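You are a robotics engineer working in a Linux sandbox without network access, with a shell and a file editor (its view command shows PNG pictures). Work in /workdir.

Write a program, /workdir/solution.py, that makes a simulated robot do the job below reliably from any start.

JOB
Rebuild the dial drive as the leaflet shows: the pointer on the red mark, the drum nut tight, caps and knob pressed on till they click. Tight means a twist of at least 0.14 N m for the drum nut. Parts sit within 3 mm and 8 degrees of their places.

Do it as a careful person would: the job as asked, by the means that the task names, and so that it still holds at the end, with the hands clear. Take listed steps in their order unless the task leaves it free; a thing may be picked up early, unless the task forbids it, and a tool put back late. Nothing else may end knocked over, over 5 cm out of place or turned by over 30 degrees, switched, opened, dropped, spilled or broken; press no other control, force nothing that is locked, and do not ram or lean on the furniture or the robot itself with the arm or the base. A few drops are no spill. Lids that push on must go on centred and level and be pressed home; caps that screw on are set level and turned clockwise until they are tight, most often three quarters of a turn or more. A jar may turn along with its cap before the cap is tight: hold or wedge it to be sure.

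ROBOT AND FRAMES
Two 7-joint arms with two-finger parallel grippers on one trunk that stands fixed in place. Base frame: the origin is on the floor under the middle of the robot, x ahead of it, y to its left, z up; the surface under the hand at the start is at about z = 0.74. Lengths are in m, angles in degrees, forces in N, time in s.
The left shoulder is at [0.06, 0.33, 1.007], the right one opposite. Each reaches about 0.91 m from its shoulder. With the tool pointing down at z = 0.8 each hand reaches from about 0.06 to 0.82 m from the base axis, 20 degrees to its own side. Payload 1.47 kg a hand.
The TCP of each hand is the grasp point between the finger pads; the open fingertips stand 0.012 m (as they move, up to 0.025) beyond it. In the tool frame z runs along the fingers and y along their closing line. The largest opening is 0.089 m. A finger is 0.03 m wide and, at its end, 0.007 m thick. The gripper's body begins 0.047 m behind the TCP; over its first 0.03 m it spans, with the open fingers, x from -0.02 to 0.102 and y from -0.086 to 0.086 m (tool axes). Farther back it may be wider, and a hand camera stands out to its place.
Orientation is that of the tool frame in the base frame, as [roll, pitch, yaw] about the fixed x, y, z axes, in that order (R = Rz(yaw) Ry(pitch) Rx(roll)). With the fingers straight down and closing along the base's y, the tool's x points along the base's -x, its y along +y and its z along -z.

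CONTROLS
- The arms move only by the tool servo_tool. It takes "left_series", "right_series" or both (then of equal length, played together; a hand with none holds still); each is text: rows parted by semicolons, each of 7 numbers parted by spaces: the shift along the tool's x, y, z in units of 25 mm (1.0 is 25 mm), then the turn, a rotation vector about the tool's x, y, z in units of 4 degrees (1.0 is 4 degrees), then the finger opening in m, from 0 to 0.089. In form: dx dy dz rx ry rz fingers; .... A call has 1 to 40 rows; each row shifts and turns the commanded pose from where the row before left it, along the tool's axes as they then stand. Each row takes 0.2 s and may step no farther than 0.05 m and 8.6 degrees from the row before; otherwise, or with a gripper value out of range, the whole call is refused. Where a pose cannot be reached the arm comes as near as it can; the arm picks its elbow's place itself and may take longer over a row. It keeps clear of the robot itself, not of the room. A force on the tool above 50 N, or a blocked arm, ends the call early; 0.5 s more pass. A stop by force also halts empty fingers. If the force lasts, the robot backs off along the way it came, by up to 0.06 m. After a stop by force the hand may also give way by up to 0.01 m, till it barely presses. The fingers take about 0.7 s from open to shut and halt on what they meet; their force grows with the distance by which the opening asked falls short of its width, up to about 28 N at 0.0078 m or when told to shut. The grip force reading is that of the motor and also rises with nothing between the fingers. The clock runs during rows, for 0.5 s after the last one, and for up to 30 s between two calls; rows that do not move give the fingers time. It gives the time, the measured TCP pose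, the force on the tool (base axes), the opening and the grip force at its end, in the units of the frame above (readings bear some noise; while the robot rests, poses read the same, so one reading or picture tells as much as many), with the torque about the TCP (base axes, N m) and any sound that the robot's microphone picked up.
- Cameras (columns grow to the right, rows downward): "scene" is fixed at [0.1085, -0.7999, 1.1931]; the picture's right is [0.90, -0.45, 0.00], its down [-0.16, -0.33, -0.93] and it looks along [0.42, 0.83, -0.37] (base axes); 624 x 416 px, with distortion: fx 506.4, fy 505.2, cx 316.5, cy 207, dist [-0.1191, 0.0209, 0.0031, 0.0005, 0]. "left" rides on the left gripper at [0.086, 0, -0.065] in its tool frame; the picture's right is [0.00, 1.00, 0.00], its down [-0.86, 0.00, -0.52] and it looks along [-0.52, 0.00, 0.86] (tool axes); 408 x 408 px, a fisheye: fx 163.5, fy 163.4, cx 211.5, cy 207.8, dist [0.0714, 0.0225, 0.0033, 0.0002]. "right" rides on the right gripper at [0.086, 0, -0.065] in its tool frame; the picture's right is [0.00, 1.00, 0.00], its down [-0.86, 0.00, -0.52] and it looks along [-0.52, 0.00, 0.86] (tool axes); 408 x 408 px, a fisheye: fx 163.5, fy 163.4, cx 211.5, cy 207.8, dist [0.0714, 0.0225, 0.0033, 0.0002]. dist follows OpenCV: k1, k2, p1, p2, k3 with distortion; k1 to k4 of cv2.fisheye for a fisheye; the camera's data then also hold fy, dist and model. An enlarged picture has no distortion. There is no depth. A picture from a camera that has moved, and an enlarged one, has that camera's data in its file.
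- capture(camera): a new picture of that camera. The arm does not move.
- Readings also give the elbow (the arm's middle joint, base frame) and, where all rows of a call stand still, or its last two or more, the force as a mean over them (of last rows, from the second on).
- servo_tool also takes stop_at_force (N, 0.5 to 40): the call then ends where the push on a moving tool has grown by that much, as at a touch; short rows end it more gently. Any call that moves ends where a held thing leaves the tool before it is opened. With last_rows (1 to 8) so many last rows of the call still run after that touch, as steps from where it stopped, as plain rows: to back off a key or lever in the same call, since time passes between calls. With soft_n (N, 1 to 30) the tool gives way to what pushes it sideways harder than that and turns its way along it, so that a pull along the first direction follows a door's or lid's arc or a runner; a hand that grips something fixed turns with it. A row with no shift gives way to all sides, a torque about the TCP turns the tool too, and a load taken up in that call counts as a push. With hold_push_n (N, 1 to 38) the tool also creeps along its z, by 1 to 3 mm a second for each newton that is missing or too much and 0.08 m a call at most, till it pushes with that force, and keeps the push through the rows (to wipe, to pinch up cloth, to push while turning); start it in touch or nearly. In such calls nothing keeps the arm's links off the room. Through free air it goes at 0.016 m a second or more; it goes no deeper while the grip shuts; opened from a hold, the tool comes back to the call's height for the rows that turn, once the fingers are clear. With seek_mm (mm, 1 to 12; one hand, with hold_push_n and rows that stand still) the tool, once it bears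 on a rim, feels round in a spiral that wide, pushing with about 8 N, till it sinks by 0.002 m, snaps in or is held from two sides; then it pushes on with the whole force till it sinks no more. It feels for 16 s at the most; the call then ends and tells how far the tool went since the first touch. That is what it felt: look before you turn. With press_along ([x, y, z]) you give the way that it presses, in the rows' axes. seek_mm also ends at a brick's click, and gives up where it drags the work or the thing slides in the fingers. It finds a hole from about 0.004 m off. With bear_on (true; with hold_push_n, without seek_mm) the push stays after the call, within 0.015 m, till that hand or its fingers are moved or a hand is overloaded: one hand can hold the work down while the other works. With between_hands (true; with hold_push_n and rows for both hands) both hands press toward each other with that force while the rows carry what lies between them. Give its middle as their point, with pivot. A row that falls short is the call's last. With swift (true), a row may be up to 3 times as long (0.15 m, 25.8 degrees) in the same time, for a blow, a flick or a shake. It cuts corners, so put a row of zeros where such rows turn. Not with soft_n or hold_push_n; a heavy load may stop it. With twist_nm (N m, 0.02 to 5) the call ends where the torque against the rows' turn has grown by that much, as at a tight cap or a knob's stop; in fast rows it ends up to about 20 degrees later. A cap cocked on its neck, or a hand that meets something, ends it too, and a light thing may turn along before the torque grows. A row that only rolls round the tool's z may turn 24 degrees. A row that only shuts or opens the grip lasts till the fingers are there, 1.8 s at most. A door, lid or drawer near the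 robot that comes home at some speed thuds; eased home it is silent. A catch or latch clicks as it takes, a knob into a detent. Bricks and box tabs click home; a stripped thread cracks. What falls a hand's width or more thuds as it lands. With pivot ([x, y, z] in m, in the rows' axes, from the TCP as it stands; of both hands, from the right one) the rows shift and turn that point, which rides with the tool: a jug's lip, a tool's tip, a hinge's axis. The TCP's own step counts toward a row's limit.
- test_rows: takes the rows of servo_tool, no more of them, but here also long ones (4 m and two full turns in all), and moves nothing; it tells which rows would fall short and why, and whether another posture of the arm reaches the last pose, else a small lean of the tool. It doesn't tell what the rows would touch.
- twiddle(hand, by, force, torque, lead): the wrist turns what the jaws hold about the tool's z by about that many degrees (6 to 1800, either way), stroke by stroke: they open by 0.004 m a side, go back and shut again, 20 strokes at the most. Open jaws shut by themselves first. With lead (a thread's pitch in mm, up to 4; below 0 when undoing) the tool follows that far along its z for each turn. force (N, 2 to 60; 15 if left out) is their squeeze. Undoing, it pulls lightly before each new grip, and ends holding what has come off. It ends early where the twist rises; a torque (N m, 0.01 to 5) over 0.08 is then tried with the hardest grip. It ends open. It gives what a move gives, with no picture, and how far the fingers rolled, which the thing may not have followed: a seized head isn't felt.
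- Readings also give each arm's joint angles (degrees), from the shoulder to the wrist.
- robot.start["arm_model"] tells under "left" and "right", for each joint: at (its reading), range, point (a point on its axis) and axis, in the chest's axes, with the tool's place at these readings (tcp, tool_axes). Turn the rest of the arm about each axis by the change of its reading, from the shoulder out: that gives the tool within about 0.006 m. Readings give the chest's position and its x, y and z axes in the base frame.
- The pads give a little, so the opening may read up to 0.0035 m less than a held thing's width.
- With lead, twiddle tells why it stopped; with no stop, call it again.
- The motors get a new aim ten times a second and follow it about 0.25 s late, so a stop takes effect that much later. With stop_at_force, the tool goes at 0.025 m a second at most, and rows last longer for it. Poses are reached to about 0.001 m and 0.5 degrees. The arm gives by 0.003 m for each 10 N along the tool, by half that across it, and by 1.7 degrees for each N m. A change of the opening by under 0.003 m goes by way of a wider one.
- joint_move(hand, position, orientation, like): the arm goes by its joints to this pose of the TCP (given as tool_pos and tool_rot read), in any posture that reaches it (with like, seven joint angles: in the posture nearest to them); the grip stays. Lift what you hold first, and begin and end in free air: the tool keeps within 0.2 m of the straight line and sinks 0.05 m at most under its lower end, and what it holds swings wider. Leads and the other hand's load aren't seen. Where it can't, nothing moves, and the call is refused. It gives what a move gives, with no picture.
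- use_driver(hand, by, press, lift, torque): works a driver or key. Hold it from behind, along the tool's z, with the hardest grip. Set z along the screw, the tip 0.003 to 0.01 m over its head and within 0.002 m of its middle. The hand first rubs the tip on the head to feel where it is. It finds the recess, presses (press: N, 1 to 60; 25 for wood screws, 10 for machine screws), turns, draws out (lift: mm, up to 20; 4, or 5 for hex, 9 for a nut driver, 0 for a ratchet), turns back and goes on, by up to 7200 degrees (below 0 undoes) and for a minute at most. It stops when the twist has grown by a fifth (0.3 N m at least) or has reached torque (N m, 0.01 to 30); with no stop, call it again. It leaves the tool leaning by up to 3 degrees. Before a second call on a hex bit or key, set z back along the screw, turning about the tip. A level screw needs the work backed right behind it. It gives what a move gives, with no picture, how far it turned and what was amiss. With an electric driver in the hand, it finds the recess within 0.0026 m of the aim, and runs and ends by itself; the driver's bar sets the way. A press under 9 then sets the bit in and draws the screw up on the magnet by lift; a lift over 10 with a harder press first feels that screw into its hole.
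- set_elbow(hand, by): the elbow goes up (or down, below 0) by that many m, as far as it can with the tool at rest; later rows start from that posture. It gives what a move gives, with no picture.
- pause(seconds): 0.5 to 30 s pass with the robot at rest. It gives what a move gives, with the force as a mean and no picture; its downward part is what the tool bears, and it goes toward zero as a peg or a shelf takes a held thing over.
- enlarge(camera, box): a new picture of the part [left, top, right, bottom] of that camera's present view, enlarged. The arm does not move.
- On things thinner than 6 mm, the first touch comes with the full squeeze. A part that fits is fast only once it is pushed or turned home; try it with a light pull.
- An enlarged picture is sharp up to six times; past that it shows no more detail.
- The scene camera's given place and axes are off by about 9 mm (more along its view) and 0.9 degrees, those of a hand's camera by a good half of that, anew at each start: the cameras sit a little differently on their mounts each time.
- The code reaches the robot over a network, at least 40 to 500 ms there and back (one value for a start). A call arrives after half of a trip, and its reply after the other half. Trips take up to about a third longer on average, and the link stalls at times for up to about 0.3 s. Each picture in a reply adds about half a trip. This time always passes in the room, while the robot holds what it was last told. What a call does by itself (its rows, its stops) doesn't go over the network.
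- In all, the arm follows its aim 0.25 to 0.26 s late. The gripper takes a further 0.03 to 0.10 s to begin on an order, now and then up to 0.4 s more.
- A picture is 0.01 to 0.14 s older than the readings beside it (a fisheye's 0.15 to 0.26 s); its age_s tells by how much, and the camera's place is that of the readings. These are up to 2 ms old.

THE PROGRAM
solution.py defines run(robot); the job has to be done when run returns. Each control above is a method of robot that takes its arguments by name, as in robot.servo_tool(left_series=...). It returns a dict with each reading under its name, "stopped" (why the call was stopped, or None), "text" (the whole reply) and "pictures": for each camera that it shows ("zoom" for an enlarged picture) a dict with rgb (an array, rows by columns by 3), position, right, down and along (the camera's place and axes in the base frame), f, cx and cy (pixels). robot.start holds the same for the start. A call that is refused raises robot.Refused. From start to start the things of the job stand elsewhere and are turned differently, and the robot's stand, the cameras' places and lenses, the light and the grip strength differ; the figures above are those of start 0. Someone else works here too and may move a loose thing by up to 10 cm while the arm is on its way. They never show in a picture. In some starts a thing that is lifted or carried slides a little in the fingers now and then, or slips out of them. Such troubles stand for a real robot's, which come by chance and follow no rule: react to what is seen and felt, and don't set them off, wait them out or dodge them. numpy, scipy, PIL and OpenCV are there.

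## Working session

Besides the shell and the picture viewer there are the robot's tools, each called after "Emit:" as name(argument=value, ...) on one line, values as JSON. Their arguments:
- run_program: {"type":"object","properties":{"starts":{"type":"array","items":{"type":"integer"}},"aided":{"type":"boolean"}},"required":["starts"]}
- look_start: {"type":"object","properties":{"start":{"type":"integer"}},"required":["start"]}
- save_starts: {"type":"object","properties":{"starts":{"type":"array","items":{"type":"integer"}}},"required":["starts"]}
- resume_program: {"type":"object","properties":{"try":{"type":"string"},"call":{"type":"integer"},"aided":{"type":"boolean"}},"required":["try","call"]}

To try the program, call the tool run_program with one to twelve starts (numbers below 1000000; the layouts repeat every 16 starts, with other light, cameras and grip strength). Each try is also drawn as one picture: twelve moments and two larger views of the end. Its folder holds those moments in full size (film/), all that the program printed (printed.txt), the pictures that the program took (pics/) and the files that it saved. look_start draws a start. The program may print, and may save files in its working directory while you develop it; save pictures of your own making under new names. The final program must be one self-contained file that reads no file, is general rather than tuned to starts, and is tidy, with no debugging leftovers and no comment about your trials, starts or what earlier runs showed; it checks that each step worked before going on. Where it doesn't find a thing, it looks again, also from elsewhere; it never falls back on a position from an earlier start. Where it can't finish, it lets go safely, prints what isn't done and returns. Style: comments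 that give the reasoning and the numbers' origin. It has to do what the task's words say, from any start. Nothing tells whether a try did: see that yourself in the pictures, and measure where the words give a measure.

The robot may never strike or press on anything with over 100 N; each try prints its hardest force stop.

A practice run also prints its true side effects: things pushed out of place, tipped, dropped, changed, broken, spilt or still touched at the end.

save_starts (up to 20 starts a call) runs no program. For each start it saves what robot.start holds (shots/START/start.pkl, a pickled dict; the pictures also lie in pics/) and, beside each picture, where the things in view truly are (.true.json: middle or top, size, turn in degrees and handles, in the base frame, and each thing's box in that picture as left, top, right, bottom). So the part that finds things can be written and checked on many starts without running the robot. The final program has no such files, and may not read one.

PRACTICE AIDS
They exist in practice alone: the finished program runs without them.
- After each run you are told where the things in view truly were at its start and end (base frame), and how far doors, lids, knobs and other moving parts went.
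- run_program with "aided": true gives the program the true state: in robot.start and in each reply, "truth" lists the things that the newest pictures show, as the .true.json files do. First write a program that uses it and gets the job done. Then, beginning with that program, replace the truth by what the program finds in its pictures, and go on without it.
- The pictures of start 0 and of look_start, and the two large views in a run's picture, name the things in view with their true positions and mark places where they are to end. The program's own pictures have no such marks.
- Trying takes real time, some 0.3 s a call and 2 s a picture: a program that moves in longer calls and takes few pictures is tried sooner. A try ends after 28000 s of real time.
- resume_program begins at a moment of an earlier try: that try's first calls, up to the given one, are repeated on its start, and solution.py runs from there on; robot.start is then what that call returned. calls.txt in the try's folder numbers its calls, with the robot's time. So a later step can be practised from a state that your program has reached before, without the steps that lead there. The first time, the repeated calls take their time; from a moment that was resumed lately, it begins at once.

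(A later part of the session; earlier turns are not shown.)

Emit:
run_program(starts=[175,144,134,135,136,191])

```text
start 175: the program ran to its end; ended at 1009 s after 602 calls; force stops 0; side effects: none; picture: runs/041_start175/film.png
truly, at the start (base frame, m): dial drive chassis middle [0.485, 0.023, 0.781], turned -89.0 degrees; nylon pulley middle [0.373, 0.026, 0.755], turned 116.0 degrees; nylon pulley middle [0.679, 0.03, 0.755], turned 166.0 degrees; nylon pulley middle [0.695, -0.049, 0.755], turned -44.0 degrees; cord drum middle [0.694, -0.213, 0.761], turned 48.0 degrees; zinc flywheel middle [0.348, -0.049, 0.753], turned -65.0 degrees; orange pointer middle [0.415, 0.22, 0.759], turned 54.0 degrees; red axle cap middle [0.622, 0.178, 0.757], turned -49.0 degrees; red axle cap middle [0.591, 0.234, 0.757], turned 77.0 degrees; red axle cap middle [0.462, 0.215, 0.757], turned 98.0 degrees; drum nut middle [0.397, 0.273, 0.75], turned -12.0 degrees; black drive knob middle [0.467, -0.156, 0.761], turned -19.0 degrees; green job board middle [0.535, -0.015, 0.745], turned -90.0 degrees; blue t-shirt middle [0.572, 0.438, 0.788]; wash basket middle [0.55, 0.43, 0.765], turned -180.0 degrees; folded blue t-shirt middle [0.534, -0.464, 0.769], turned -89.0 degrees
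truly, at the end (base frame, m): dial drive chassis middle [0.484, 0.023, 0.781], turned -88.0 degrees; nylon pulley middle [0.476, 0.015, 0.781], turned 111.0 degrees; nylon pulley middle [0.524, 0.136, 0.781], turned -157.0 degrees; nylon pulley middle [0.53, -0.088, 0.781], turned -81.0 degrees; cord drum middle [0.464, 0.085, 0.787], turned 49.0 degrees; zinc flywheel middle [0.461, -0.05, 0.782], turned -47.0 degrees; orange pointer middle [0.516, 0.081, 0.782], turned -89.0 degrees; red axle cap middle [0.53, -0.088, 0.792], turned -61.0 degrees; red axle cap middle [0.524, 0.136, 0.792], turned 67.0 degrees; red axle cap middle [0.475, 0.015, 0.792], turned 78.0 degrees; drum nut middle [0.464, 0.084, 0.803], turned -123.0 degrees; black drive knob middle [0.461, -0.05, 0.799], turned -7.0 degrees; green job board middle [0.535, -0.015, 0.745], turned -90.0 degrees; blue t-shirt middle [0.574, 0.444, 0.788]; wash basket middle [0.551, 0.438, 0.765], turned 178.0 degrees; folded blue t-shirt middle [0.534, -0.464, 0.769], turned -89.0 degrees
nut: the left arm was halted (stopped in row 7 (left hand): the held thing left the tool; the commanded pose is now the measured one); looking again

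start 144: the program ran to its end; ended at 1237 s after 655 calls; force stops 0; side effects: none; picture: runs/041_start144/film.png
truly, at the start (base frame, m): dial drive chassis middle [0.68, -0.084, 0.781], turned -95.0 degrees; nylon pulley middle [0.622, 0.16, 0.755], turned -165.0 degrees; nylon pulley middle [0.592, 0.114, 0.755], turned 78.0 degrees; nylon pulley middle [0.442, 0.177, 0.744], turned 123.0 degrees; cord drum middle [0.431, -0.326, 0.761], turned 92.0 degrees; zinc flywheel middle [0.557, -0.259, 0.758], turned -84.0 degrees; orange pointer middle [0.498, 0.084, 0.759], turned 96.0 degrees; red axle cap middle [0.452, -0.074, 0.757], turned 106.0 degrees; red axle cap middle [0.459, -0.152, 0.757], turned 121.0 degrees; red axle cap middle [0.605, -0.356, 0.757], turned 109.0 degrees; drum nut middle [0.426, 0.018, 0.757], turned 176.0 degrees; black drive knob middle [0.545, -0.162, 0.761], turned -26.0 degrees; green job board middle [0.585, -0.115, 0.745], turned -90.0 degrees; blue t-shirt middle [0.622, 0.338, 0.788]; wash basket middle [0.6, 0.33, 0.765], turned -180.0 degrees
truly, at the end (base frame, m): dial drive chassis middle [0.679, -0.084, 0.781], turned -95.0 degrees; nylon pulley middle [0.669, -0.091, 0.781], turned -110.0 degrees; nylon pulley middle [0.713, -0.199, 0.781], turned 22.0 degrees; nylon pulley middle [0.731, 0.024, 0.781], turned 51.0 degrees; cord drum middle [0.665, -0.02, 0.787], turned 116.0 degrees; zinc flywheel middle [0.648, -0.153, 0.782], turned -81.0 degrees; orange pointer middle [0.717, -0.03, 0.782], turned -95.0 degrees; red axle cap middle [0.731, 0.025, 0.792], turned 110.0 degrees; red axle cap middle [0.67, -0.091, 0.792], turned 129.0 degrees; red axle cap middle [0.713, -0.199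, 0.792], turned 124.0 degrees; drum nut middle [0.665, -0.02, 0.803], turned 142.0 degrees; black drive knob middle [0.648, -0.153, 0.799], turned -34.0 degrees; green job board middle [0.585, -0.115, 0.745], turned -90.0 degrees; blue t-shirt middle [0.625, 0.346, 0.788]; wash basket middle [0.602, 0.34, 0.765], turned 178.0 degrees
pointer: the pointer does not go on; looking again

start 134: the program ran to its end; ended at 819 s after 523 calls; force stops 0; side effects: none; picture: runs/041_start134/film.png
truly, at the start (base frame, m): dial drive chassis middle [0.52, -0.009, 0.781], turned -92.0 degrees; nylon pulley middle [0.414, -0.031, 0.755], turned -104.0 degrees; nylon pulley middle [0.319, -0.077, 0.755], turned -136.0 degrees; nylon pulley middle [0.617, 0.255, 0.755], turned -141.0 degrees; cord drum middle [0.384, -0.226, 0.761], turned -101.0 degrees; zinc flywheel middle [0.56, -0.191, 0.758], turned 175.0 degrees; orange pointer middle [0.323, 0.005, 0.759], turned -164.0 degrees; red axle cap middle [0.354, 0.197, 0.757], turned 162.0 degrees; red axle cap middle [0.641, 0.103, 0.757], turned 118.0 degrees; red axle cap middle [0.503, 0.229, 0.757], turned 108.0 degrees; drum nut middle [0.388, -0.134, 0.757], turned 94.0 degrees; black drive knob middle [0.617, -0.022, 0.761], turned -105.0 degrees; green job board middle [0.484, -0.008, 0.745], turned -92.0 degrees; blue t-shirt middle [0.522, 0.438, 0.788]; wash basket middle [0.5, 0.43, 0.765], turned -180.0 degrees; dial drive leaflet middle [0.816, -0.006, 0.873], turned -99.0 degrees
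truly, at the end (base frame, m): dial drive chassis middle [0.52, -0.01, 0.781], turned -93.0 degrees; nylon pulley middle [0.51, -0.017, 0.781], turned -110.0 degrees; nylon pulley middle [0.558, -0.123, 0.781], turned 170.0 degrees; nylon pulley middle [0.568, 0.1, 0.781], turned -146.0 degrees; cord drum middle [0.503, 0.053, 0.787], turned -80.0 degrees; zinc flywheel middle [0.492, -0.08, 0.782], turned -159.0 degrees; orange pointer middle [0.556, 0.045, 0.782], turned -93.0 degrees; red axle cap middle [0.511, -0.017, 0.792], turned 144.0 degrees; red axle cap middle [0.558, -0.124, 0.792], turned 95.0 degrees; red axle cap middle [0.568, 0.1, 0.792], turned 99.0 degrees; drum nut middle [0.504, 0.053, 0.803], turned 84.0 degrees; black drive knob middle [0.492, -0.081, 0.799], turned -107.0 degrees; green job board middle [0.484, -0.008, 0.745], turned -92.0 degrees; blue t-shirt middle [0.522, 0.438, 0.788]; wash basket middle [0.5, 0.43, 0.765], turned -180.0 degrees; folded blue t-shirt middle [0.484, -0.464, 0.769], turned -89.0 degrees

start 135: the program ran to its end; ended at 817 s after 481 calls; force stops 0; side effects: none; picture: runs/041_start135/film.png
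truly, at the start (base frame, m): dial drive chassis middle [0.533, -0.158, 0.781], turned -91.0 degrees; nylon pulley middle [0.496, 0.024, 0.755], turned 142.0 degrees; nylon pulley middle [0.531, 0.108, 0.755], turned 143.0 degrees; nylon pulley middle [0.624, -0.165, 0.755], turned 180.0 degrees; cord drum middle [0.529, -0.348, 0.761], turned -165.0 degrees; zinc flywheel middle [0.376, -0.268, 0.758], turned -176.0 degrees; orange pointer middle [0.424, -0.358, 0.759], turned 161.0 degrees; red axle cap middle [0.447, -0.102, 0.757], turned 13.0 degrees; red axle cap middle [0.373, -0.038, 0.757], turned -55.0 degrees; red axle cap middle [0.58, 0.055, 0.757], turned 177.0 degrees; drum nut middle [0.297, -0.232, 0.746], turned 118.0 degrees; black drive knob middle [0.623, -0.297, 0.761], turned 78.0 degrees; green job board middle [0.497, -0.157, 0.745], turned -91.0 degrees; blue t-shirt middle [0.522, 0.288, 0.788]; wash basket middle [0.5, 0.28, 0.765], turned -180.0 degrees
truly, at the end (base frame, m): dial drive chassis middle [0.532, -0.158, 0.781], turned -91.0 degrees; nylon pulley middle [0.523, -0.166, 0.781], turned 118.0 degrees; nylon pulley middle [0.577, -0.047, 0.781], turned 82.0 degrees; nylon pulley middle [0.573, -0.27, 0.781], turned 124.0 degrees; cord drum middle [0.514, -0.096, 0.787], turned -140.0 degrees; zinc flywheel middle [0.506, -0.229, 0.782], turned 176.0 degrees; orange pointer middle [0.566, -0.101, 0.782], turned -91.0 degrees; red axle cap middle [0.574, -0.271, 0.792], turned -25.0 degrees; red axle cap middle [0.523, -0.166, 0.792], turned -75.0 degrees; red axle cap middle [0.577, -0.047, 0.792], turned 176.0 degrees; drum nut middle [0.514, -0.096, 0.803], turned 86.0 degrees; black drive knob middle [0.506, -0.23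, 0.799], turned 85.0 degrees; blue t-shirt middle [0.522, 0.288, 0.788]; green job board middle [0.497, -0.157, 0.745], turned -91.0 degrees; wash basket middle [0.5, 0.28, 0.765], turned -180.0 degrees

start 136: the program ran to its end; ended at 855 s after 538 calls; force stops 0; side effects: none; picture: runs/041_start136/film.png
truly, at the start (base frame, m): dial drive chassis middle [0.571, -0.015, 0.781], turned -90.0 degrees; nylon pulley middle [0.507, 0.257, 0.755], turned 120.0 degrees; nylon pulley middle [0.599, 0.229, 0.755], turned -8.0 degrees; nylon pulley middle [0.396, -0.049, 0.755], turned -92.0 degrees; cord drum middle [0.684, -0.16, 0.761], turned -164.0 degrees; zinc flywheel middle [0.35, -0.161, 0.753], turned 67.0 degrees; orange pointer middle [0.454, 0.018, 0.759], turned -2.0 degrees; red axle cap middle [0.646, 0.228, 0.757], turned 125.0 degrees; red axle cap middle [0.493, -0.237, 0.757], turned 51.0 degrees; red axle cap middle [0.666, 0.018, 0.757], turned -97.0 degrees; drum nut middle [0.566, -0.186, 0.757], turned 157.0 degrees; black drive knob middle [0.474, -0.164, 0.761], turned 136.0 degrees; green job board middle [0.535, -0.015, 0.745], turned -90.0 degrees; folded blue t-shirt middle [0.534, -0.464, 0.769], turned -89.0 degrees; folded blue t-shirt middle [0.551, -0.459, 0.749], turned -91.0 degrees; blue t-shirt middle [0.572, 0.438, 0.788]
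truly, at the end (base frame, m): dial drive chassis middle [0.571, -0.015, 0.781], turned -90.0 degrees; nylon pulley middle [0.613, 0.097, 0.781], turned 110.0 degrees; nylon pulley middle [0.562, -0.022, 0.781], turned -40.0 degrees; nylon pulley middle [0.614, -0.126, 0.781], turned -141.0 degrees; cord drum middle [0.551, 0.047, 0.787], turned -144.0 degrees; zinc flywheel middle [0.546, -0.087, 0.782], turned 25.0 degrees; orange pointer middle [0.604, 0.042, 0.782], turned -90.0 degrees; red axle cap middle [0.613, 0.098, 0.792], turned 116.0 degrees; red axle cap middle [0.614, -0.126, 0.792], turned 57.0 degrees; red axle cap middle [0.562, -0.023, 0.792], turned -101.0 degrees; drum nut middle [0.551, 0.047, 0.803], turned 163.0 degrees; black drive knob middle [0.546, -0.087, 0.799], turned 134.0 degrees; green job board middle [0.535, -0.015, 0.745], turned -90.0 degrees; blue t-shirt middle [0.572, 0.438, 0.788]; wash basket middle [0.55, 0.43, 0.765], turned -180.0 degrees; folded blue t-shirt middle [0.534, -0.464, 0.769], turned -89.0 degrees

start 191: the program ran to its end; ended at 1030 s after 590 calls; force stops 0; side effects: none; picture: runs/041_start191/film.png
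truly, at the start (base frame, m): dial drive chassis middle [0.485, 0.023, 0.781], turned -89.0 degrees; nylon pulley middle [0.373, 0.026, 0.755], turned 116.0 degrees; nylon pulley middle [0.679, 0.03, 0.755], turned 166.0 degrees; nylon pulley middle [0.695, -0.049, 0.755], turned -44.0 degrees; cord drum middle [0.694, -0.213, 0.761], turned 48.0 degrees; zinc flywheel middle [0.348, -0.049, 0.753], turned -65.0 degrees; orange pointer middle [0.415, 0.22, 0.759], turned 54.0 degrees; red axle cap middle [0.622, 0.178, 0.757], turned -49.0 degrees; red axle cap middle [0.591, 0.234, 0.757], turned 77.0 degrees; red axle cap middle [0.462, 0.215, 0.757], turned 98.0 degrees; drum nut middle [0.397, 0.273, 0.75], turned -12.0 degrees; black drive knob middle [0.467, -0.156, 0.761], turned -19.0 degrees; green job board middle [0.535, -0.015, 0.745], turned -90.0 degrees; blue t-shirt middle [0.572, 0.438, 0.788]; wash basket middle [0.55, 0.43, 0.765], turned -180.0 degrees; dial drive leaflet middle [0.861, -0.048, 0.873], turned -89.0 degrees
truly, at the end (base frame, m): dial drive chassis middle [0.484, 0.024, 0.781], turned -89.0 degrees; nylon pulley middle [0.476, 0.016, 0.781], turned 109.0 degrees; nylon pulley middle [0.524, 0.137, 0.781], turned -158.0 degrees; nylon pulley middle [0.53, -0.087, 0.781], turned -72.0 degrees; cord drum middle [0.463, 0.085, 0.787], turned 69.0 degrees; zinc flywheel middle [0.461, -0.048, 0.782], turned -46.0 degrees; orange pointer middle [0.516, 0.08, 0.782], turned -88.0 degrees; red axle cap middle [0.53, -0.087, 0.792], turned -76.0 degrees; red axle cap middle [0.524, 0.137, 0.792], turned 67.0 degrees; red axle cap middle [0.475, 0.016, 0.792], turned 76.0 degrees; drum nut middle [0.464, 0.085, 0.803], turned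 -116.0 degrees; black drive knob middle [0.461, -0.049, 0.799], turned -7.0 degrees; green job board middle [0.535, -0.015, 0.745], turned -90.0 degrees; blue t-shirt middle [0.574, 0.446, 0.788]; folded blue t-shirt middle [0.534, -0.464, 0.769], turned -89.0 degrees; wash basket middle [0.551, 0.44, 0.765], turned 178.0 degrees
drum: the right arm was halted (stopped in row 3 (right hand): the held thing left the tool; the commanded pose is now the measured one); looking again
```

```bash
cd /workdir && cat dev/endchk.py && ls runs/041_start144 && cat runs/041_start144/printed.txt; cp solution.py dev/sol_041.py
```

```text
"""usage: endchk.py < text ; lines 'S: chassis x y yaw | name x y z [yaw] ...' taken from the run_program reply"""
import re, sys, numpy as np
SEATS = {"nylon pulley": ([(-112,43),(8,-9),(112,43)], .781), "red axle cap": ([(-112,43),(8,-9),(112,43)], .792),
         "cord drum": ([(-62,-19)], .787), "drum nut": ([(-62,-19)], .803), "zinc flywheel": ([(72,-25)], .782),
         "black drive knob": ([(72,-25)], .799), "orange pointer": ([(-56,33.5)], .782)}
for line in sys.stdin:
    if not line.strip(): continue
    tag = line.split(":")[0]
    items = re.findall(r"([a-z][a-z\- ]+?) middle \[([^\]]+)\](?:, turned (-?[\d.]+))?", line)
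    items = [(n.strip(), np.array(eval(p)), float(t or 0)) for n, p, t in items]
    c = next(i for i in items if i[0].endswith("chassis"))
    a = np.radians(c[2]); R = np.array([[np.cos(a), -np.sin(a)], [np.sin(a), np.cos(a)]])
    worst, n, dz = 0, 0, 0
    for name, p, t in items:
        if name in SEATS:
            loc = (p - c[1])[:2] @ R * 1000
            d = min(np.linalg.norm(loc - s) for s in SEATS[name][0]); n += 1
            worst = max(worst, d); dz = max(dz, abs(p[2] - SEATS[name][1]) * 1000)
            if name == "orange pointer": ptr = (loc.round(1), t - c[2])
    print(tag, "parts", n, "worst xy %.1f mm, worst z %.1f mm" % (worst, dz), "pointer", ptr)
calls.txt
film
film.png
pics
printed.txt
solution.py
pointer: the pointer does not go on; looking again
```

View /workdir/runs/041_start175/film.png

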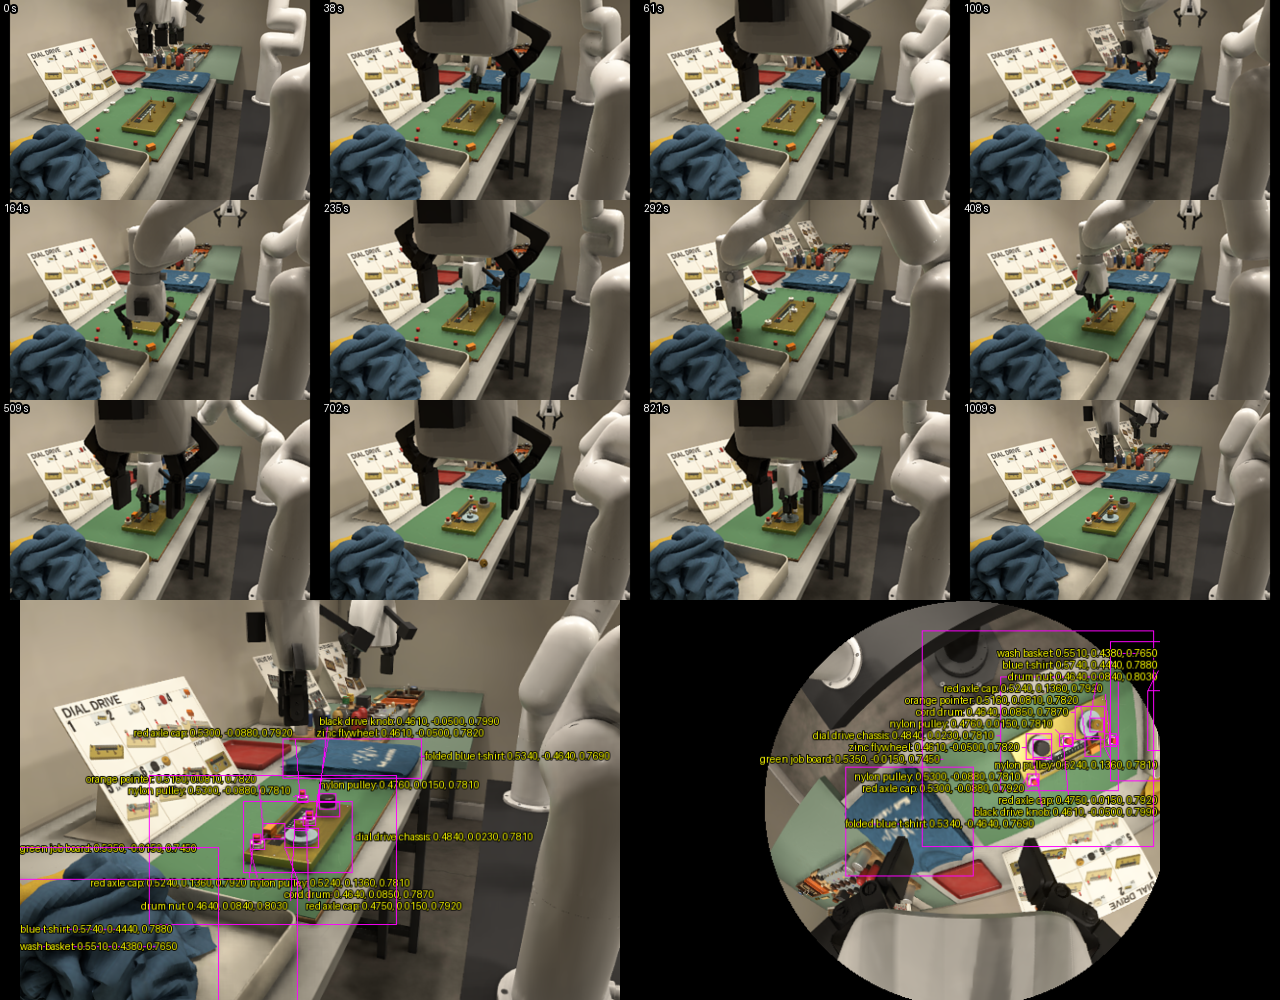

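```bash
cd /workdir && python3 dev/endchk.py <<'EOF'
175: dial drive chassis middle [0.484, 0.023, 0.781], turned -88.0 degrees; nylon pulley middle [0.476, 0.015, 0.781], turned 111.0 degrees; nylon pulley middle [0.524, 0.136, 0.781], turned -157.0 degrees; nylon pulley middle [0.53, -0.088, 0.781], turned -81.0 degrees; cord drum middle [0.464, 0.085, 0.787], turned 49.0 degrees; zinc flywheel middle [0.461, -0.05, 0.782], turned -47.0 degrees; orange pointer middle [0.516, 0.081, 0.782], turned -89.0 degrees; red axle cap middle [0.53, -0.088, 0.792], turned -61.0 degrees; red axle cap middle [0.524, 0.136, 0.792], turned 67.0 degrees; red axle cap middle [0.475, 0.015, 0.792], turned 78.0 degrees; drum nut middle [0.464, 0.084, 0.803], turned -123.0 degrees; black drive knob middle [0.461, -0.05, 0.799], turned -7.0 degrees
144: dial drive chassis middle [0.679, -0.084, 0.781], turned -95.0 degrees; nylon pulley middle [0.669, -0.091, 0.781], turned -110.0 degrees; nylon pulley middle [0.713, -0.199, 0.781], turned 22.0 degrees; nylon pulley middle [0.731, 0.024, 0.781], turned 51.0 degrees; cord drum middle [0.665, -0.02, 0.787], turned 116.0 degrees; zinc flywheel middle [0.648, -0.153, 0.782], turned -81.0 degrees; orange pointer middle [0.717, -0.03, 0.782], turned -95.0 degrees; red axle cap middle [0.731, 0.025, 0.792], turned 110.0 degrees; red axle cap middle [0.67, -0.091, 0.792], turned 129.0 degrees; red axle cap middle [0.713, -0.199, 0.792], turned 124.0 degrees; drum nut middle [0.665, -0.02, 0.803], turned 142.0 degrees; black drive knob middle [0.648, -0.153, 0.799], turned -34.0 degrees
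134: dial drive chassis middle [0.52, -0.01, 0.781], turned -93.0 degrees; nylon pulley middle [0.51, -0.017, 0.781], turned -110.0 degrees; nylon pulley middle [0.558, -0.123, 0.781], turned 170.0 degrees; nylon pulley middle [0.568, 0.1, 0.781], turned -146.0 degrees; cord drum middle [0.503, 0.053, 0.787], turned -80.0 degrees; zinc flywheel middle [0.492, -0.08, 0.782], turned -159.0 degrees; orange pointer middle [0.556, 0.045, 0.782], turned -93.0 degrees; red axle cap middle [0.511, -0.017, 0.792], turned 144.0 degrees; red axle cap middle [0.558, -0.124, 0.792], turned 95.0 degrees; red axle cap middle [0.568, 0.1, 0.792], turned 99.0 degrees; drum nut middle [0.504, 0.053, 0.803], turned 84.0 degrees; black drive knob middle [0.492, -0.081, 0.799], turned -107.0 degrees
135: dial drive chassis middle [0.532, -0.158, 0.781], turned -91.0 degrees; nylon pulley middle [0.523, -0.166, 0.781], turned 118.0 degrees; nylon pulley middle [0.577, -0.047, 0.781], turned 82.0 degrees; nylon pulley middle [0.573, -0.27, 0.781], turned 124.0 degrees; cord drum middle [0.514, -0.096, 0.787], turned -140.0 degrees; zinc flywheel middle [0.506, -0.229, 0.782], turned 176.0 degrees; orange pointer middle [0.566, -0.101, 0.782], turned -91.0 degrees; red axle cap middle [0.574, -0.271, 0.792], turned -25.0 degrees; red axle cap middle [0.523, -0.166, 0.792], turned -75.0 degrees; red axle cap middle [0.577, -0.047, 0.792], turned 176.0 degrees; drum nut middle [0.514, -0.096, 0.803], turned 86.0 degrees; black drive knob middle [0.506, -0.23, 0.799], turned 85.0 degrees
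136: dial drive chassis middle [0.571, -0.015, 0.781], turned -90.0 degrees; nylon pulley middle [0.613, 0.097, 0.781], turned 110.0 degrees; nylon pulley middle [0.562, -0.022, 0.781], turned -40.0 degrees; nylon pulley middle [0.614, -0.126, 0.781], turned -141.0 degrees; cord drum middle [0.551, 0.047, 0.787], turned -144.0 degrees; zinc flywheel middle [0.546, -0.087, 0.782], turned 25.0 degrees; orange pointer middle [0.604, 0.042, 0.782], turned -90.0 degrees; red axle cap middle [0.613, 0.098, 0.792], turned 116.0 degrees; red axle cap middle [0.614, -0.126, 0.792], turned 57.0 degrees; red axle cap middle [0.562, -0.023, 0.792], turned -101.0 degrees; drum nut middle [0.551, 0.047, 0.803], turned 163.0 degrees; black drive knob middle [0.546, -0.087, 0.799], turned 134.0 degrees
191: dial drive chassis middle [0.484, 0.024, 0.781], turned -89.0 degrees; nylon pulley middle [0.476, 0.016, 0.781], turned 109.0 degrees; nylon pulley middle [0.524, 0.137, 0.781], turned -158.0 degrees; nylon pulley middle [0.53, -0.087, 0.781], turned -72.0 degrees; cord drum middle [0.463, 0.085, 0.787], turned 69.0 degrees; zinc flywheel middle [0.461, -0.048, 0.782], turned -46.0 degrees; orange pointer middle [0.516, 0.08, 0.782], turned -88.0 degrees; red axle cap middle [0.53, -0.087, 0.792], turned -76.0 degrees; red axle cap middle [0.524, 0.137, 0.792], turned 67.0 degrees; red axle cap middle [0.475, 0.016, 0.792], turned 76.0 degrees; drum nut middle [0.464, 0.085, 0.803], turned -116.0 degrees; black drive knob middle [0.461, -0.049, 0.799], turned -7.0 degrees
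EOF
cat dev/d_log.py; head -c 1500 runs/041_start144/calls.txt; df -h /workdir | tail -1
```

```text
175 parts 11 worst xy 1.3 mm, worst z 0.0 mm pointer (array([-56.8,  34. ]), -1.0)
144 parts 11 worst xy 1.3 mm, worst z 0.0 mm pointer (array([-57.1,  33.1]), 0.0)
134 parts 11 worst xy 1.4 mm, worst z 0.0 mm pointer (array([-56.8,  33.1]), 0.0)
135 parts 11 worst xy 1.7 mm, worst z 0.0 mm pointer (array([-57.6,  33. ]), 0.0)
136 parts 11 worst xy 1.4 mm, worst z 0.0 mm pointer (array([-57.,  33.]), 0.0)
191 parts 11 worst xy 1.1 mm, worst z 0.0 mm pointer (array([-55.4,  33. ]), 1.0)

# ---- dev logging
import pickle, time, traceback
np.set_printoptions(precision=2,suppress=True,linewidth=200)
LIMIT=3000; MAXT=12; TROUBLES=[]
_print=print
def print(*a): TROUBLES.append(a); say('PRINT',*a); _print(*a)
TEXTS=[]; LOG=[]; TAG=['']; F=[None]; CLOCK=[0.]
def say(*a): open('log.txt','a').write(f"{CLOCK[0]:6.1f} "+' '.join(str(x) for x in a)+'\n')
def keep(tag,v,**k):
    LOG.append(dict(tag=tag,side=v.arm.side,hand=v.hand,gap=v.gap,mount=v.arm.mount.copy(),t=CLOCK[0],truth=v.truth,pic=dict(rgb=v.rgb,f=v.f,cx=v.middle[0],cy=v.middle[1],position=v.given[:3,3],right=v.given[:3,0],down=v.given[:3,1],along=v.given[:3,2]),**k))
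class Spy:
    def __init__(s,r): s.r=r; s.start=r.start; s.Refused=r.Refused; s.last={}; s.n=0
    def __getattr__(s,n):
        f=getattr(s.r,n)
        def g(**k):
            if CLOCK[0]>LIMIT or len(TROUBLES)>MAXT: raise SystemExit('limit')
            r=f(**k); s.last=r; s.n+=1; CLOCK[0]=r.get('clock',CLOCK[0])
            side='left' if 'left_series' in k else 'right' if 'right_series' in k else k.get('hand')
            o={a:b for a,b in k.items() if 'series' not in a and a not in('press_along','hand','position','orientation','like')}
            if side and (set(o)-{'stop_at_force'} or r.get('stopped') or r.get('heard') or TAG[-1]=='make_room'): say(f'      #{s.n}',n.replace('servo_tool',''),side[0],o,'z%.1f'%(r[side+'_tool_pos'][2]*1000),'F',r[side+'_wrist_force'],'gap',r[side+'_finger_gap'],('STOP' if 'as much as was asked' in r['stopped'] else r['stopped'][:120]) if r.get('stopped') else '',r.get('heard') or '',r.get('fingers rolled',''))
            if 'out of reach' in r['text']: say('SHORT',TAG[-1],[l for l in r['text'].split('\n') if 'out of reach' in l][0][55:])
            if n=='twiddle' or 'seek_mm' in k: say('TEXT',[l for l in r['text'].split('\n') if not l.startswith(('left_','right_','chest','clock'))],r[side+'_torque'])
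            return r
        return g
def tell(x):
    if isinstance(x,Thing): return f"<{getattr(x.shape,'name','?')} {(x.middle*1000).round(1)} t{tilt(x.pose):.0f}{'F' if x.flat else ''}>"
    if isinstance(x,Plan): return 'NOPLAN' if x.arm is None else f"Plan {x.cost:.1f}{x.arm.side[0]} w{x.width*1000:.0f} a{180-tilt(x.grip):.0f} h{180-tilt(x.start@x.grip):.0f} r{x.arm.posture(x.start@x.grip)[2]:.0f} x{apply(inv(x.grip),(0,0,.007))[0]*1000:.0f}"
    if isinstance(x,tuple): return '('+' '.join(map(tell,x))+')'
    if isinstance(x,Arm): return x.side[0]
    if isinstance(x,(float,np.floating)): return f'{x:.4g}'
    if isinstance(x,Kind): return x.name
    if isinstance(x,Post): return str((x.foot[:2]*1000).round().astype(int))
    if isinstance(x,np.ndarray): return str((x[:3,3]*1000).round(1)) if x.shape==(4,4) else ''
    return str(x) if x is None or isinstance(x,(bool,int,str)) else ''
def watch(cls,name,pre=None,post=None):
    f=getattr(cls,name)
    def g(s,*a,**k):
        TAG.append(name); st=pre(s,*a) if pre else None
        try: r=f(s,*a,**k)
        except Exception as e: say('  '*(len(TAG)-2)+name,'RAISED',repr(e)[:200]); raise
        finally: TAG.pop()
        say('  '*(len(TAG)-1)+name,*[tell(x) for x in a[:2]],'->',tell(r),post(s,st,r,*a) if post else '')
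        return r
    setattr(cls,name,g)
_look=Arm.look
def look(a,p,r):
    v=_look(a,p,r); v.truth=a.robot.last.get('truth'); b=F[0].bench
    keep(TAG[-1],v,point=np.array(p),load=a.load and (a.load.shape.name,a.load.pose),chassis=b and b.chassis,call=a.robot.n); return v
Arm.look=look
watch(Observer,'get_bearings',post=lambda s,*a:f"ch {tell(s.bench.chassis)} {heading(s.bench.chassis[:3,0]):.1f} mark {s.red_mark*1000:.1f} "+str([(a.mount[:3,3]*1000).round(1) for a in s.arms]))
watch(Observer,'survey',post=lambda s,*a:f"board {tell(s.bench.board)} "+' '.join(map(tell,s.bench.loose)))
for n in('inspect','locate_chassis'): watch(Observer,n)
watch(Observer,'check_seat',post=lambda s,st,r,v,k,seat:r and f"off {((r.pose-seat)[:3,3]*1000).round(1)} ang {apart(r.pose,seat)[1]:.1f} ev {r.evidence(v):.2f}")
watch(Observer,'check_load',pre=lambda s,a:a.load,post=lambda s,st,r,a:f"moved {((a.load.middle-st.middle)*1000).round(1)} pitch {apart(a.load.pose,st.pose)[1]:.1f}")
_pc=place_chassis
def place_chassis(v,ch,m):
    r=_pc(v,ch,m); say('      chassis seen',((r-ch)[:2,3]*1000).round(2),'%.2f'%wrap(heading(r[:3,0])-heading(ch[:3,0])),len(m[0])); return r
watch(Observer,'glance_at_dial')
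_rec=Bench.recognise
def rec(s,k,V,*a):
    r=_rec(s,k,V,*a)
    if TAG[-1]!='survey': say('      recognise',len(V),tell(r))
    return r
Bench.recognise=rec
for n in('plan','pick','drag','grasp','set_down','insert','press','tighten','finish','free_hands','lower'): watch(Fitter,n)
watch(Fitter,'make_room',post=lambda s,*a:str([apply(inv(s.bench.board),r.pose[:3,3]).round(4) for r in s.bench.rims]))
watch(Fitter,'do',post=lambda s,*a:[np.round(a.joints).astype(int) for a in s.out])
_tr=Arm.travel
def tr(a,g,h):
    a0=a.aim; j0=a.reply[a.side+'_joint angles']; r=_tr(a,g,h)
    if not r: say('TRAVEL',tell(a0),tell(g),'h%.3f'%h,'got',tell(a.pose),'ang %.1f'%apart(g,a.pose)[1],'post',[[round(float(x),3) for x in a.posture(q)[1:]] for q in(a0,g)],j0,a.reply[a.side+'_joint angles'])
    return r
watch(Arm,'unwind',pre=lambda s:s.joints,post=lambda s,st,r:f"{s.side} {st} {s.joints}")
Arm.travel=tr
_Fi=Fitter.__init__
def Fi(s,r): F[0]=s; _Fi(s,r)
Fitter.__init__=Fi
def wrapped(body,robot):
    t0=time.process_time()
    try: body(Spy(robot))
    except BaseException as e: say('EXC',traceback.format_exc()); print('EXC',repr(e))
    b=F[0].bench
    import resource; say('END cpu %.0f rss %d'%(time.process_time()-t0,resource.getrusage(0).ru_maxrss//1024))
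    pickle.dump(dict(log=LOG,things=robot.start.get('truth'),chassis=b and b.chassis,board=b and b.board,mounts={a.side:a.mount for a in F[0].arms}),open('data.pkl','wb'))
_run=run
def run(robot): wrapped(_run,robot)
1 1.2 s joint_move
2 3.2 s joint_move
3 4.6 s pause
4 4.9 s enlarge
5 6.5 s pause
6 6.8 s enlarge
7 11.4 s servo_tool
8 14.3 s servo_tool
9 15.7 s pause
10 16.0 s enlarge
11 20.7 s servo_tool
12 22.1 s pause
13 22.4 s enlarge
14 25.6 s servo_tool
15 27.0 s pause
16 27.3 s enlarge
17 30.3 s servo_tool
18 31.7 s pause
19 32.0 s enlarge
20 35.6 s servo_tool
21 37.0 s pause
22 37.3 s enlarge
23 43.1 s servo_tool
24 48.0 s servo_tool
25 49.4 s pause
26 49.6 s enlarge
27 52.3 s servo_tool
28 53.7 s pause
29 54.0 s enlarge
30 56.9 s servo_tool
31 58.3 s pause
32 58.6 s enlarge
33 62.0 s servo_tool
34 63.4 s pause
35 63.7 s enlarge
36 67.9 s servo_tool
37 69.3 s pause
38 69.6 s enlarge
39 73.8 s servo_tool
40 75.2 s pause
41 75.5 s enlarge
42 78.3 s servo_tool
43 79.7 s pause
44 80.0 s enlarge
45 81.9 s servo_tool
46 83.3 s pause
47 83.6 s enlarge
48 85.9 s servo_tool
49 87.3 s pause
50 87.6 s enlarge
51 89.4 s servo_tool
52 90.8 s pause
53 91.1 s enlarge
54 93.8 s servo_tool
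55 95.2 s pause
56 95.5 s enlarge
57 98.9 s servo_tool
58 102.5 s servo_tool
59 103.9 s pause
60 104.2 s enlarge
61 106.9 s servo_tool
62 108.3 s pause
63 108.6 s enlarge
64 110.4 s servo_tool
65 111.8 s pause
66 112.1 s enlarge
67 114.2 s servo_tool
68 115.6 s pause
69 115.9 s enlarge
70 117.7 s servo_tool
71 119.1 s pause
72 119.4 s enlarge
73 122.1 s servo_tool
74 123.5 s pause
75 123.8 s enlarge
76 147.8 s servo_tool
77 149.2 s pause
78 149.4 s enlarge
79 156.0 s servo_tool
80 162.2 s servo_tool
81 163.7 s p/dev/vda        252G  2.3G   79G   3% /
```

```bash
cd /workdir && for s in 175 144 134 135 136 191; do echo == $s; grep -n twiddle runs/041_start$s/calls.txt | cut -c1-260; done; cat dev/off.py; cat dev/d_side.py
```

```text
== 175
563:563 887.2 s twiddle
572:572 960.2 s twiddle
584:584 984.8 s twiddle
== 144
573:573 1040.2 s twiddle
589:589 1123.3 s twiddle
601:601 1151.3 s twiddle
== 134
464:464 676.6 s twiddle
488:488 765.4 s twiddle
505:505 795.0 s twiddle
== 135
437:437 687.1 s twiddle
450:450 764.8 s twiddle
463:463 791.4 s twiddle
== 136
483:483 718.4 s twiddle
503:503 801.6 s twiddle
519:519 829.5 s twiddle
== 191
547:547 895.3 s twiddle
560:560 980.9 s twiddle
573:573 1011.4 s twiddle
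"""offline helpers"""
import json,glob,pickle,time,sys
import numpy as np, cv2
from PIL import Image
from lib import *
np.set_printoptions(precision=2,suppress=True,linewidth=200)
class FakeArm:
    def __init__(s,side): s.side=side; s.mount=np.eye(4); s.pose=np.eye(4); s.gap=.089
def loadview(fn,arm):
    d=json.load(open(fn.replace('.png','.json'))); d['rgb']=np.array(Image.open(fn).convert('RGB'))
    v=View(d,arm); v.hand=v.given@inv(CAMERA); return v
def sheet(ims,cols,fn='/workdir/pics/m.png',sz=None):
    if sz: ims=[cv2.resize(i,(sz,sz*i.shape[0]//i.shape[1]),interpolation=cv2.INTER_AREA) for i in ims]
    ims=list(ims)+[np.zeros_like(ims[0])]*(-len(ims)%cols)
    Image.fromarray(np.vstack([np.hstack(ims[i:i+cols]) for i in range(0,len(ims),cols)])).save(fn)
def dots(im,px,col=(0,0,255),r=1.0,k=1):
    for u in px:
        if np.all(abs(u)<3000): cv2.circle(im,tuple(((u*k+(k-1)/2)*16).astype(int).tolist()),int(r*16),col,-1,cv2.LINE_AA,4)
def datasets(): return sorted(glob.glob('/workdir/runs/01[12]*/data.pkl'),key=lambda f:int(f.split('start')[1].split('/')[0]))
def loaddata(fn):
    D=pickle.load(open(fn,'rb')); A={s:FakeArm(s) for s in('left','right')}
    for e in D['log']:
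        a=A[e['side']]; a.pose=e['hand']; a.gap=e['gap']; e['view']=View(e['pic'],a)
    D['arms']=A; D['n']=int(fn.split('start')[1].split('/')[0]); return D

def caldata(fn):
    D=loaddata(fn); ch,m=pickle.load(open('/workdir/dev/cal.pkl','rb'))[D['n']]; D['ch']=ch
    for s,a in D['arms'].items(): a.mount=m[s]
    return D
def crop(v,P,rad,sz=280,pts=(),cols=((255,0,255),(0,255,255),(255,255,0))):
    u=v.project(P); k=sz/2/(rad*v.f/np.linalg.norm(P-v.eye))
    M=np.array([[k,0,sz/2-k*u[0]],[0,k,sz/2-k*u[1]]]); im=cv2.warpAffine(v.rgb,M,(sz,sz),flags=cv2.INTER_CUBIC)
    for p,c in zip(pts,cols): dots(im,(v.project(p) if p.shape[-1]==3 else p)@M[:,:2].T+M[:,2],c,1.0)
    return im
KINDS=dict(pulley=PULLEY,cap=CAP,flywheel=FLYWHEEL,drum=DRUM,knob=KNOB,nut=NUT,pointer=POINTER)
def kind(t): return KINDS[t['name'].split()[-1]]
def flat_truth(t,D):
    z=D['ch'][2,3]-.02-(.011 if t['foot_top_z'][0]<.745 else 0)
    P=shift(*t['centre'][:2],z)@turn_z(t['yaw'])
    return Thing(kind(t),P@shift(0,.0095,0) if kind(t) is POINTER else P)
def groups(D):
    G={}
    for e in D['log']:
        if e['tag']=='part': G.setdefault(tuple(e['truth']['centre']),(e['truth'],[]))[1].append(e['view'])
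    return list(G.values())
def over(th,v,sz=280,others=()):
    return crop(v,th.middle,th.shape.radius*1.15,sz,[th.edges(v,others)[0]])
def bench_of(D):
    V=[e['view'] for e in D['log'] if e['tag']=='over']
    try: B=pickle.load(open('/workdir/dev/boards.pkl','rb'))[D['n']]
    except Exception: B=find_board(V,D['ch'])
    return Bench(D['ch'],B),V
def parts_truth(D): return [t for t in D['things'] if t['name'].split()[-1] in KINDS]
def rundata(run,start):
    D=pickle.load(open(f'/workdir/runs/{run:03d}_start{start}/data.pkl','rb'))
    for e in D['log']:
        a=FakeArm(e['side']); a.pose=e['hand']; a.gap=e['gap']; a.mount=e['mount']; e['view']=View(e['pic'],a)
        e['held']=e['load'] and Thing(KINDS[e['load'][0]],e['hand']@e['load'][1])
    return D
def label(im,t):
    im=np.ascontiguousarray(im); cv2.putText(im,t,(4,14),0,0.45,(0,0,0),3); cv2.putText(im,t,(4,14),0,0.45,(255,255,255),1); return im
def full(v,pts=(),sz=400,cols=((255,0,255),(0,255,255),(255,255,0))):
    k=sz/v.rgb.shape[1]; im=cv2.resize(v.rgb,(sz,sz),interpolation=cv2.INTER_AREA if k<1 else cv2.INTER_CUBIC)
    for p,c in zip(pts,cols): dots(im,v.project(p),c,1.0,k)
    return im
def sub(p,*pairs):
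    p='/workdir/dev/'+p; s=open(p).read()
    for a,b in pairs:
        assert a in s,a
        s=s.replace(a,b)
    open(p,'w').write(s)

LIMIT=2200; MAXT=60
FORCED=[None]
_plan=Fitter.plan; _rp=Fitter.resting_places; _wo=Terrain.way_out; WAY=[None]
def rp(s,terrain,thing):
    if FORCED[0] is None: return _rp(s,terrain,thing)
    kind=thing.shape; leans,spots,yaws,ax=FORCED[0]; spots=spots or terrain.free_spots(kind.radius+8*MM,s.arms,4); P=[]
    for lean in leans:
        L=turn(ax,lean)@shift(*-kind.middle); low=apply(L,kind.surface)[:,2].min()
        P+=[shift(*sp-low*UP+MM*UP)@turn_z(y)@L for sp in spots for y in yaws]
    return np.array(P),np.repeat(1.5*np.arange(len(leans)),len(P)//len(leans))
def plan(s,th,seat):
    if FORCED[0] is None: return _plan(s,th,seat)
    T=Terrain(s.bench,th); p=plan_move(T,s.choice_of_arms(),th,*s.resting_places(T,th)); say('forced',tell(p))
    if p.arm is None: raise Trouble('dev: no forced plan')
    return p,False
Fitter.plan=plan; Fitter.resting_places=rp
def wo(T,th):
    r=_wo(T,th) if WAY[0] is None else WAY[0]; say('   slide',(r*1000).round()); return r
Terrain.way_out=wo
def truth_near(s,kind,p):
    s.out[0].look(p,.1); T=[t for t in s.robot.last['truth'] if t['name'].split()[-1]==kind.name]
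    return [(((np.array(t['centre'])-s.bench.chassis[:3,3])@s.bench.chassis[:3,:3]*1000).round().tolist(),t['tilt']) for t in T if np.linalg.norm(np.array(t['centre'])-p)<.07]
def forced(s,th,seat,leans,spots=None,yaws=range(0,360,20),ax=(0,1,0)):
    FORCED[0]=(leans,spots,yaws,ax)
    try: arm,_=s.pick(th,seat); s.set_down(arm)
    finally: FORCED[0]=None
    th=s.look_again(s.bench.loose[-1]); say('SCRAMBLED',th.shape.name,leans[0],tell(th),truth_near(s,th.shape,th.middle)); return th
def recover(s,th,seat):
    kind=th.shape; t0=CLOCK[0]; n=len(TROUBLES); p=th.middle
    for k in range(7):
        try:
            if not th:
                s.survey(); th=min((x for x in s.bench.loose if x.shape is kind),key=lambda x:np.linalg.norm(x.middle-p))
            if th.standing and s.bench.off_plate(th.middle)>.02: say('RESULT',kind.name,'ok','%.0fs'%(CLOCK[0]-t0),k,len(TROUBLES)-n,truth_near(s,kind,th.middle)); return
            arm,direct=s.pick(th,seat); s.set_down(arm); p=s.bench.loose[-1].middle; th=s.look_again(s.bench.loose[-1])
        except Trouble as e:
            print(e); s.free_hands(); th=None
            if len(TROUBLES)-n>2: break
    say('RESULT',kind.name,'FAILED')
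def scenario(s,kind,what):
    seat=s.seat(next(st for st in steps_of_leaflet(s.bench.chassis) if st[0] is kind)); ch=s.bench.chassis; yaw=heading(ch[:3,0])
    th=min((x for x in s.bench.loose if x.shape is kind),key=lambda x:(not x.standing,abs(x.middle[0]-.45)+abs(x.middle[1])))
    side=[90,80,70,62] if kind is not NUT else [90,82]
    ax=(-1,0,0) if kind is POINTER else (0,1,0); along=(yaw,yaw+180)
    say('SCENARIO',kind.name,what)
    if what=='side': th=forced(s,th,seat,side,ax=ax)
    elif what=='flip':
        th=forced(s,th,seat,side,ax=ax); th=forced(s,th,seat,[180,170,160,150],ax=ax)
    else:
        gap=kind.radius+.017
        if what=='wall':
            sign=-np.sign(ch[0,1]); pts=[(x,sign*(.061+gap),-.02) for x in np.arange(-.1,.11,.02)]
        else: sign=-1; pts=[(x,.0415-gap,0) for x in(-.06,-.03,.04,.06)]
        th=forced(s,th,seat,side,ax=ax)
        th=forced(s,th,seat,[90],[apply(ch,p) for p in pts],along,ax)
        y=apply(inv(ch),th.middle)[1]; goal=sign*(.061+kind.width/2) if what=='wall' else .0415-kind.width/2
        for _ in range(3):
            y=apply(inv(ch),th.middle)[1]
            if abs(goal-y)<.003: break
            WAY[0]=ch[:3,1]*(goal-y)
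            try: th=s.look_again(s.drag(th))
            finally: WAY[0]=None
            say('SCRAMBLED drag to y',round(goal*1000),tell(th),truth_near(s,kind,th.middle))
    recover(s,th,seat)
SETS=[[(CAP,'rail'),(POINTER,'wall'),(CAP,'wall')],[(POINTER,'rail'),(NUT,'wall'),(CAP,'wall')]]
def rebuild(s):
    s.persist(s.get_bearings); s.persist(s.survey)
    for kind,what in SETS[int(s.bench.chassis[1,3]<-.085)]:
        try: scenario(s,kind,what)
        except (Trouble,GiveUp,ValueError) as e: say('scenario failed',repr(e)); s.free_hands(); s.survey()
Fitter.rebuild=rebuild
```

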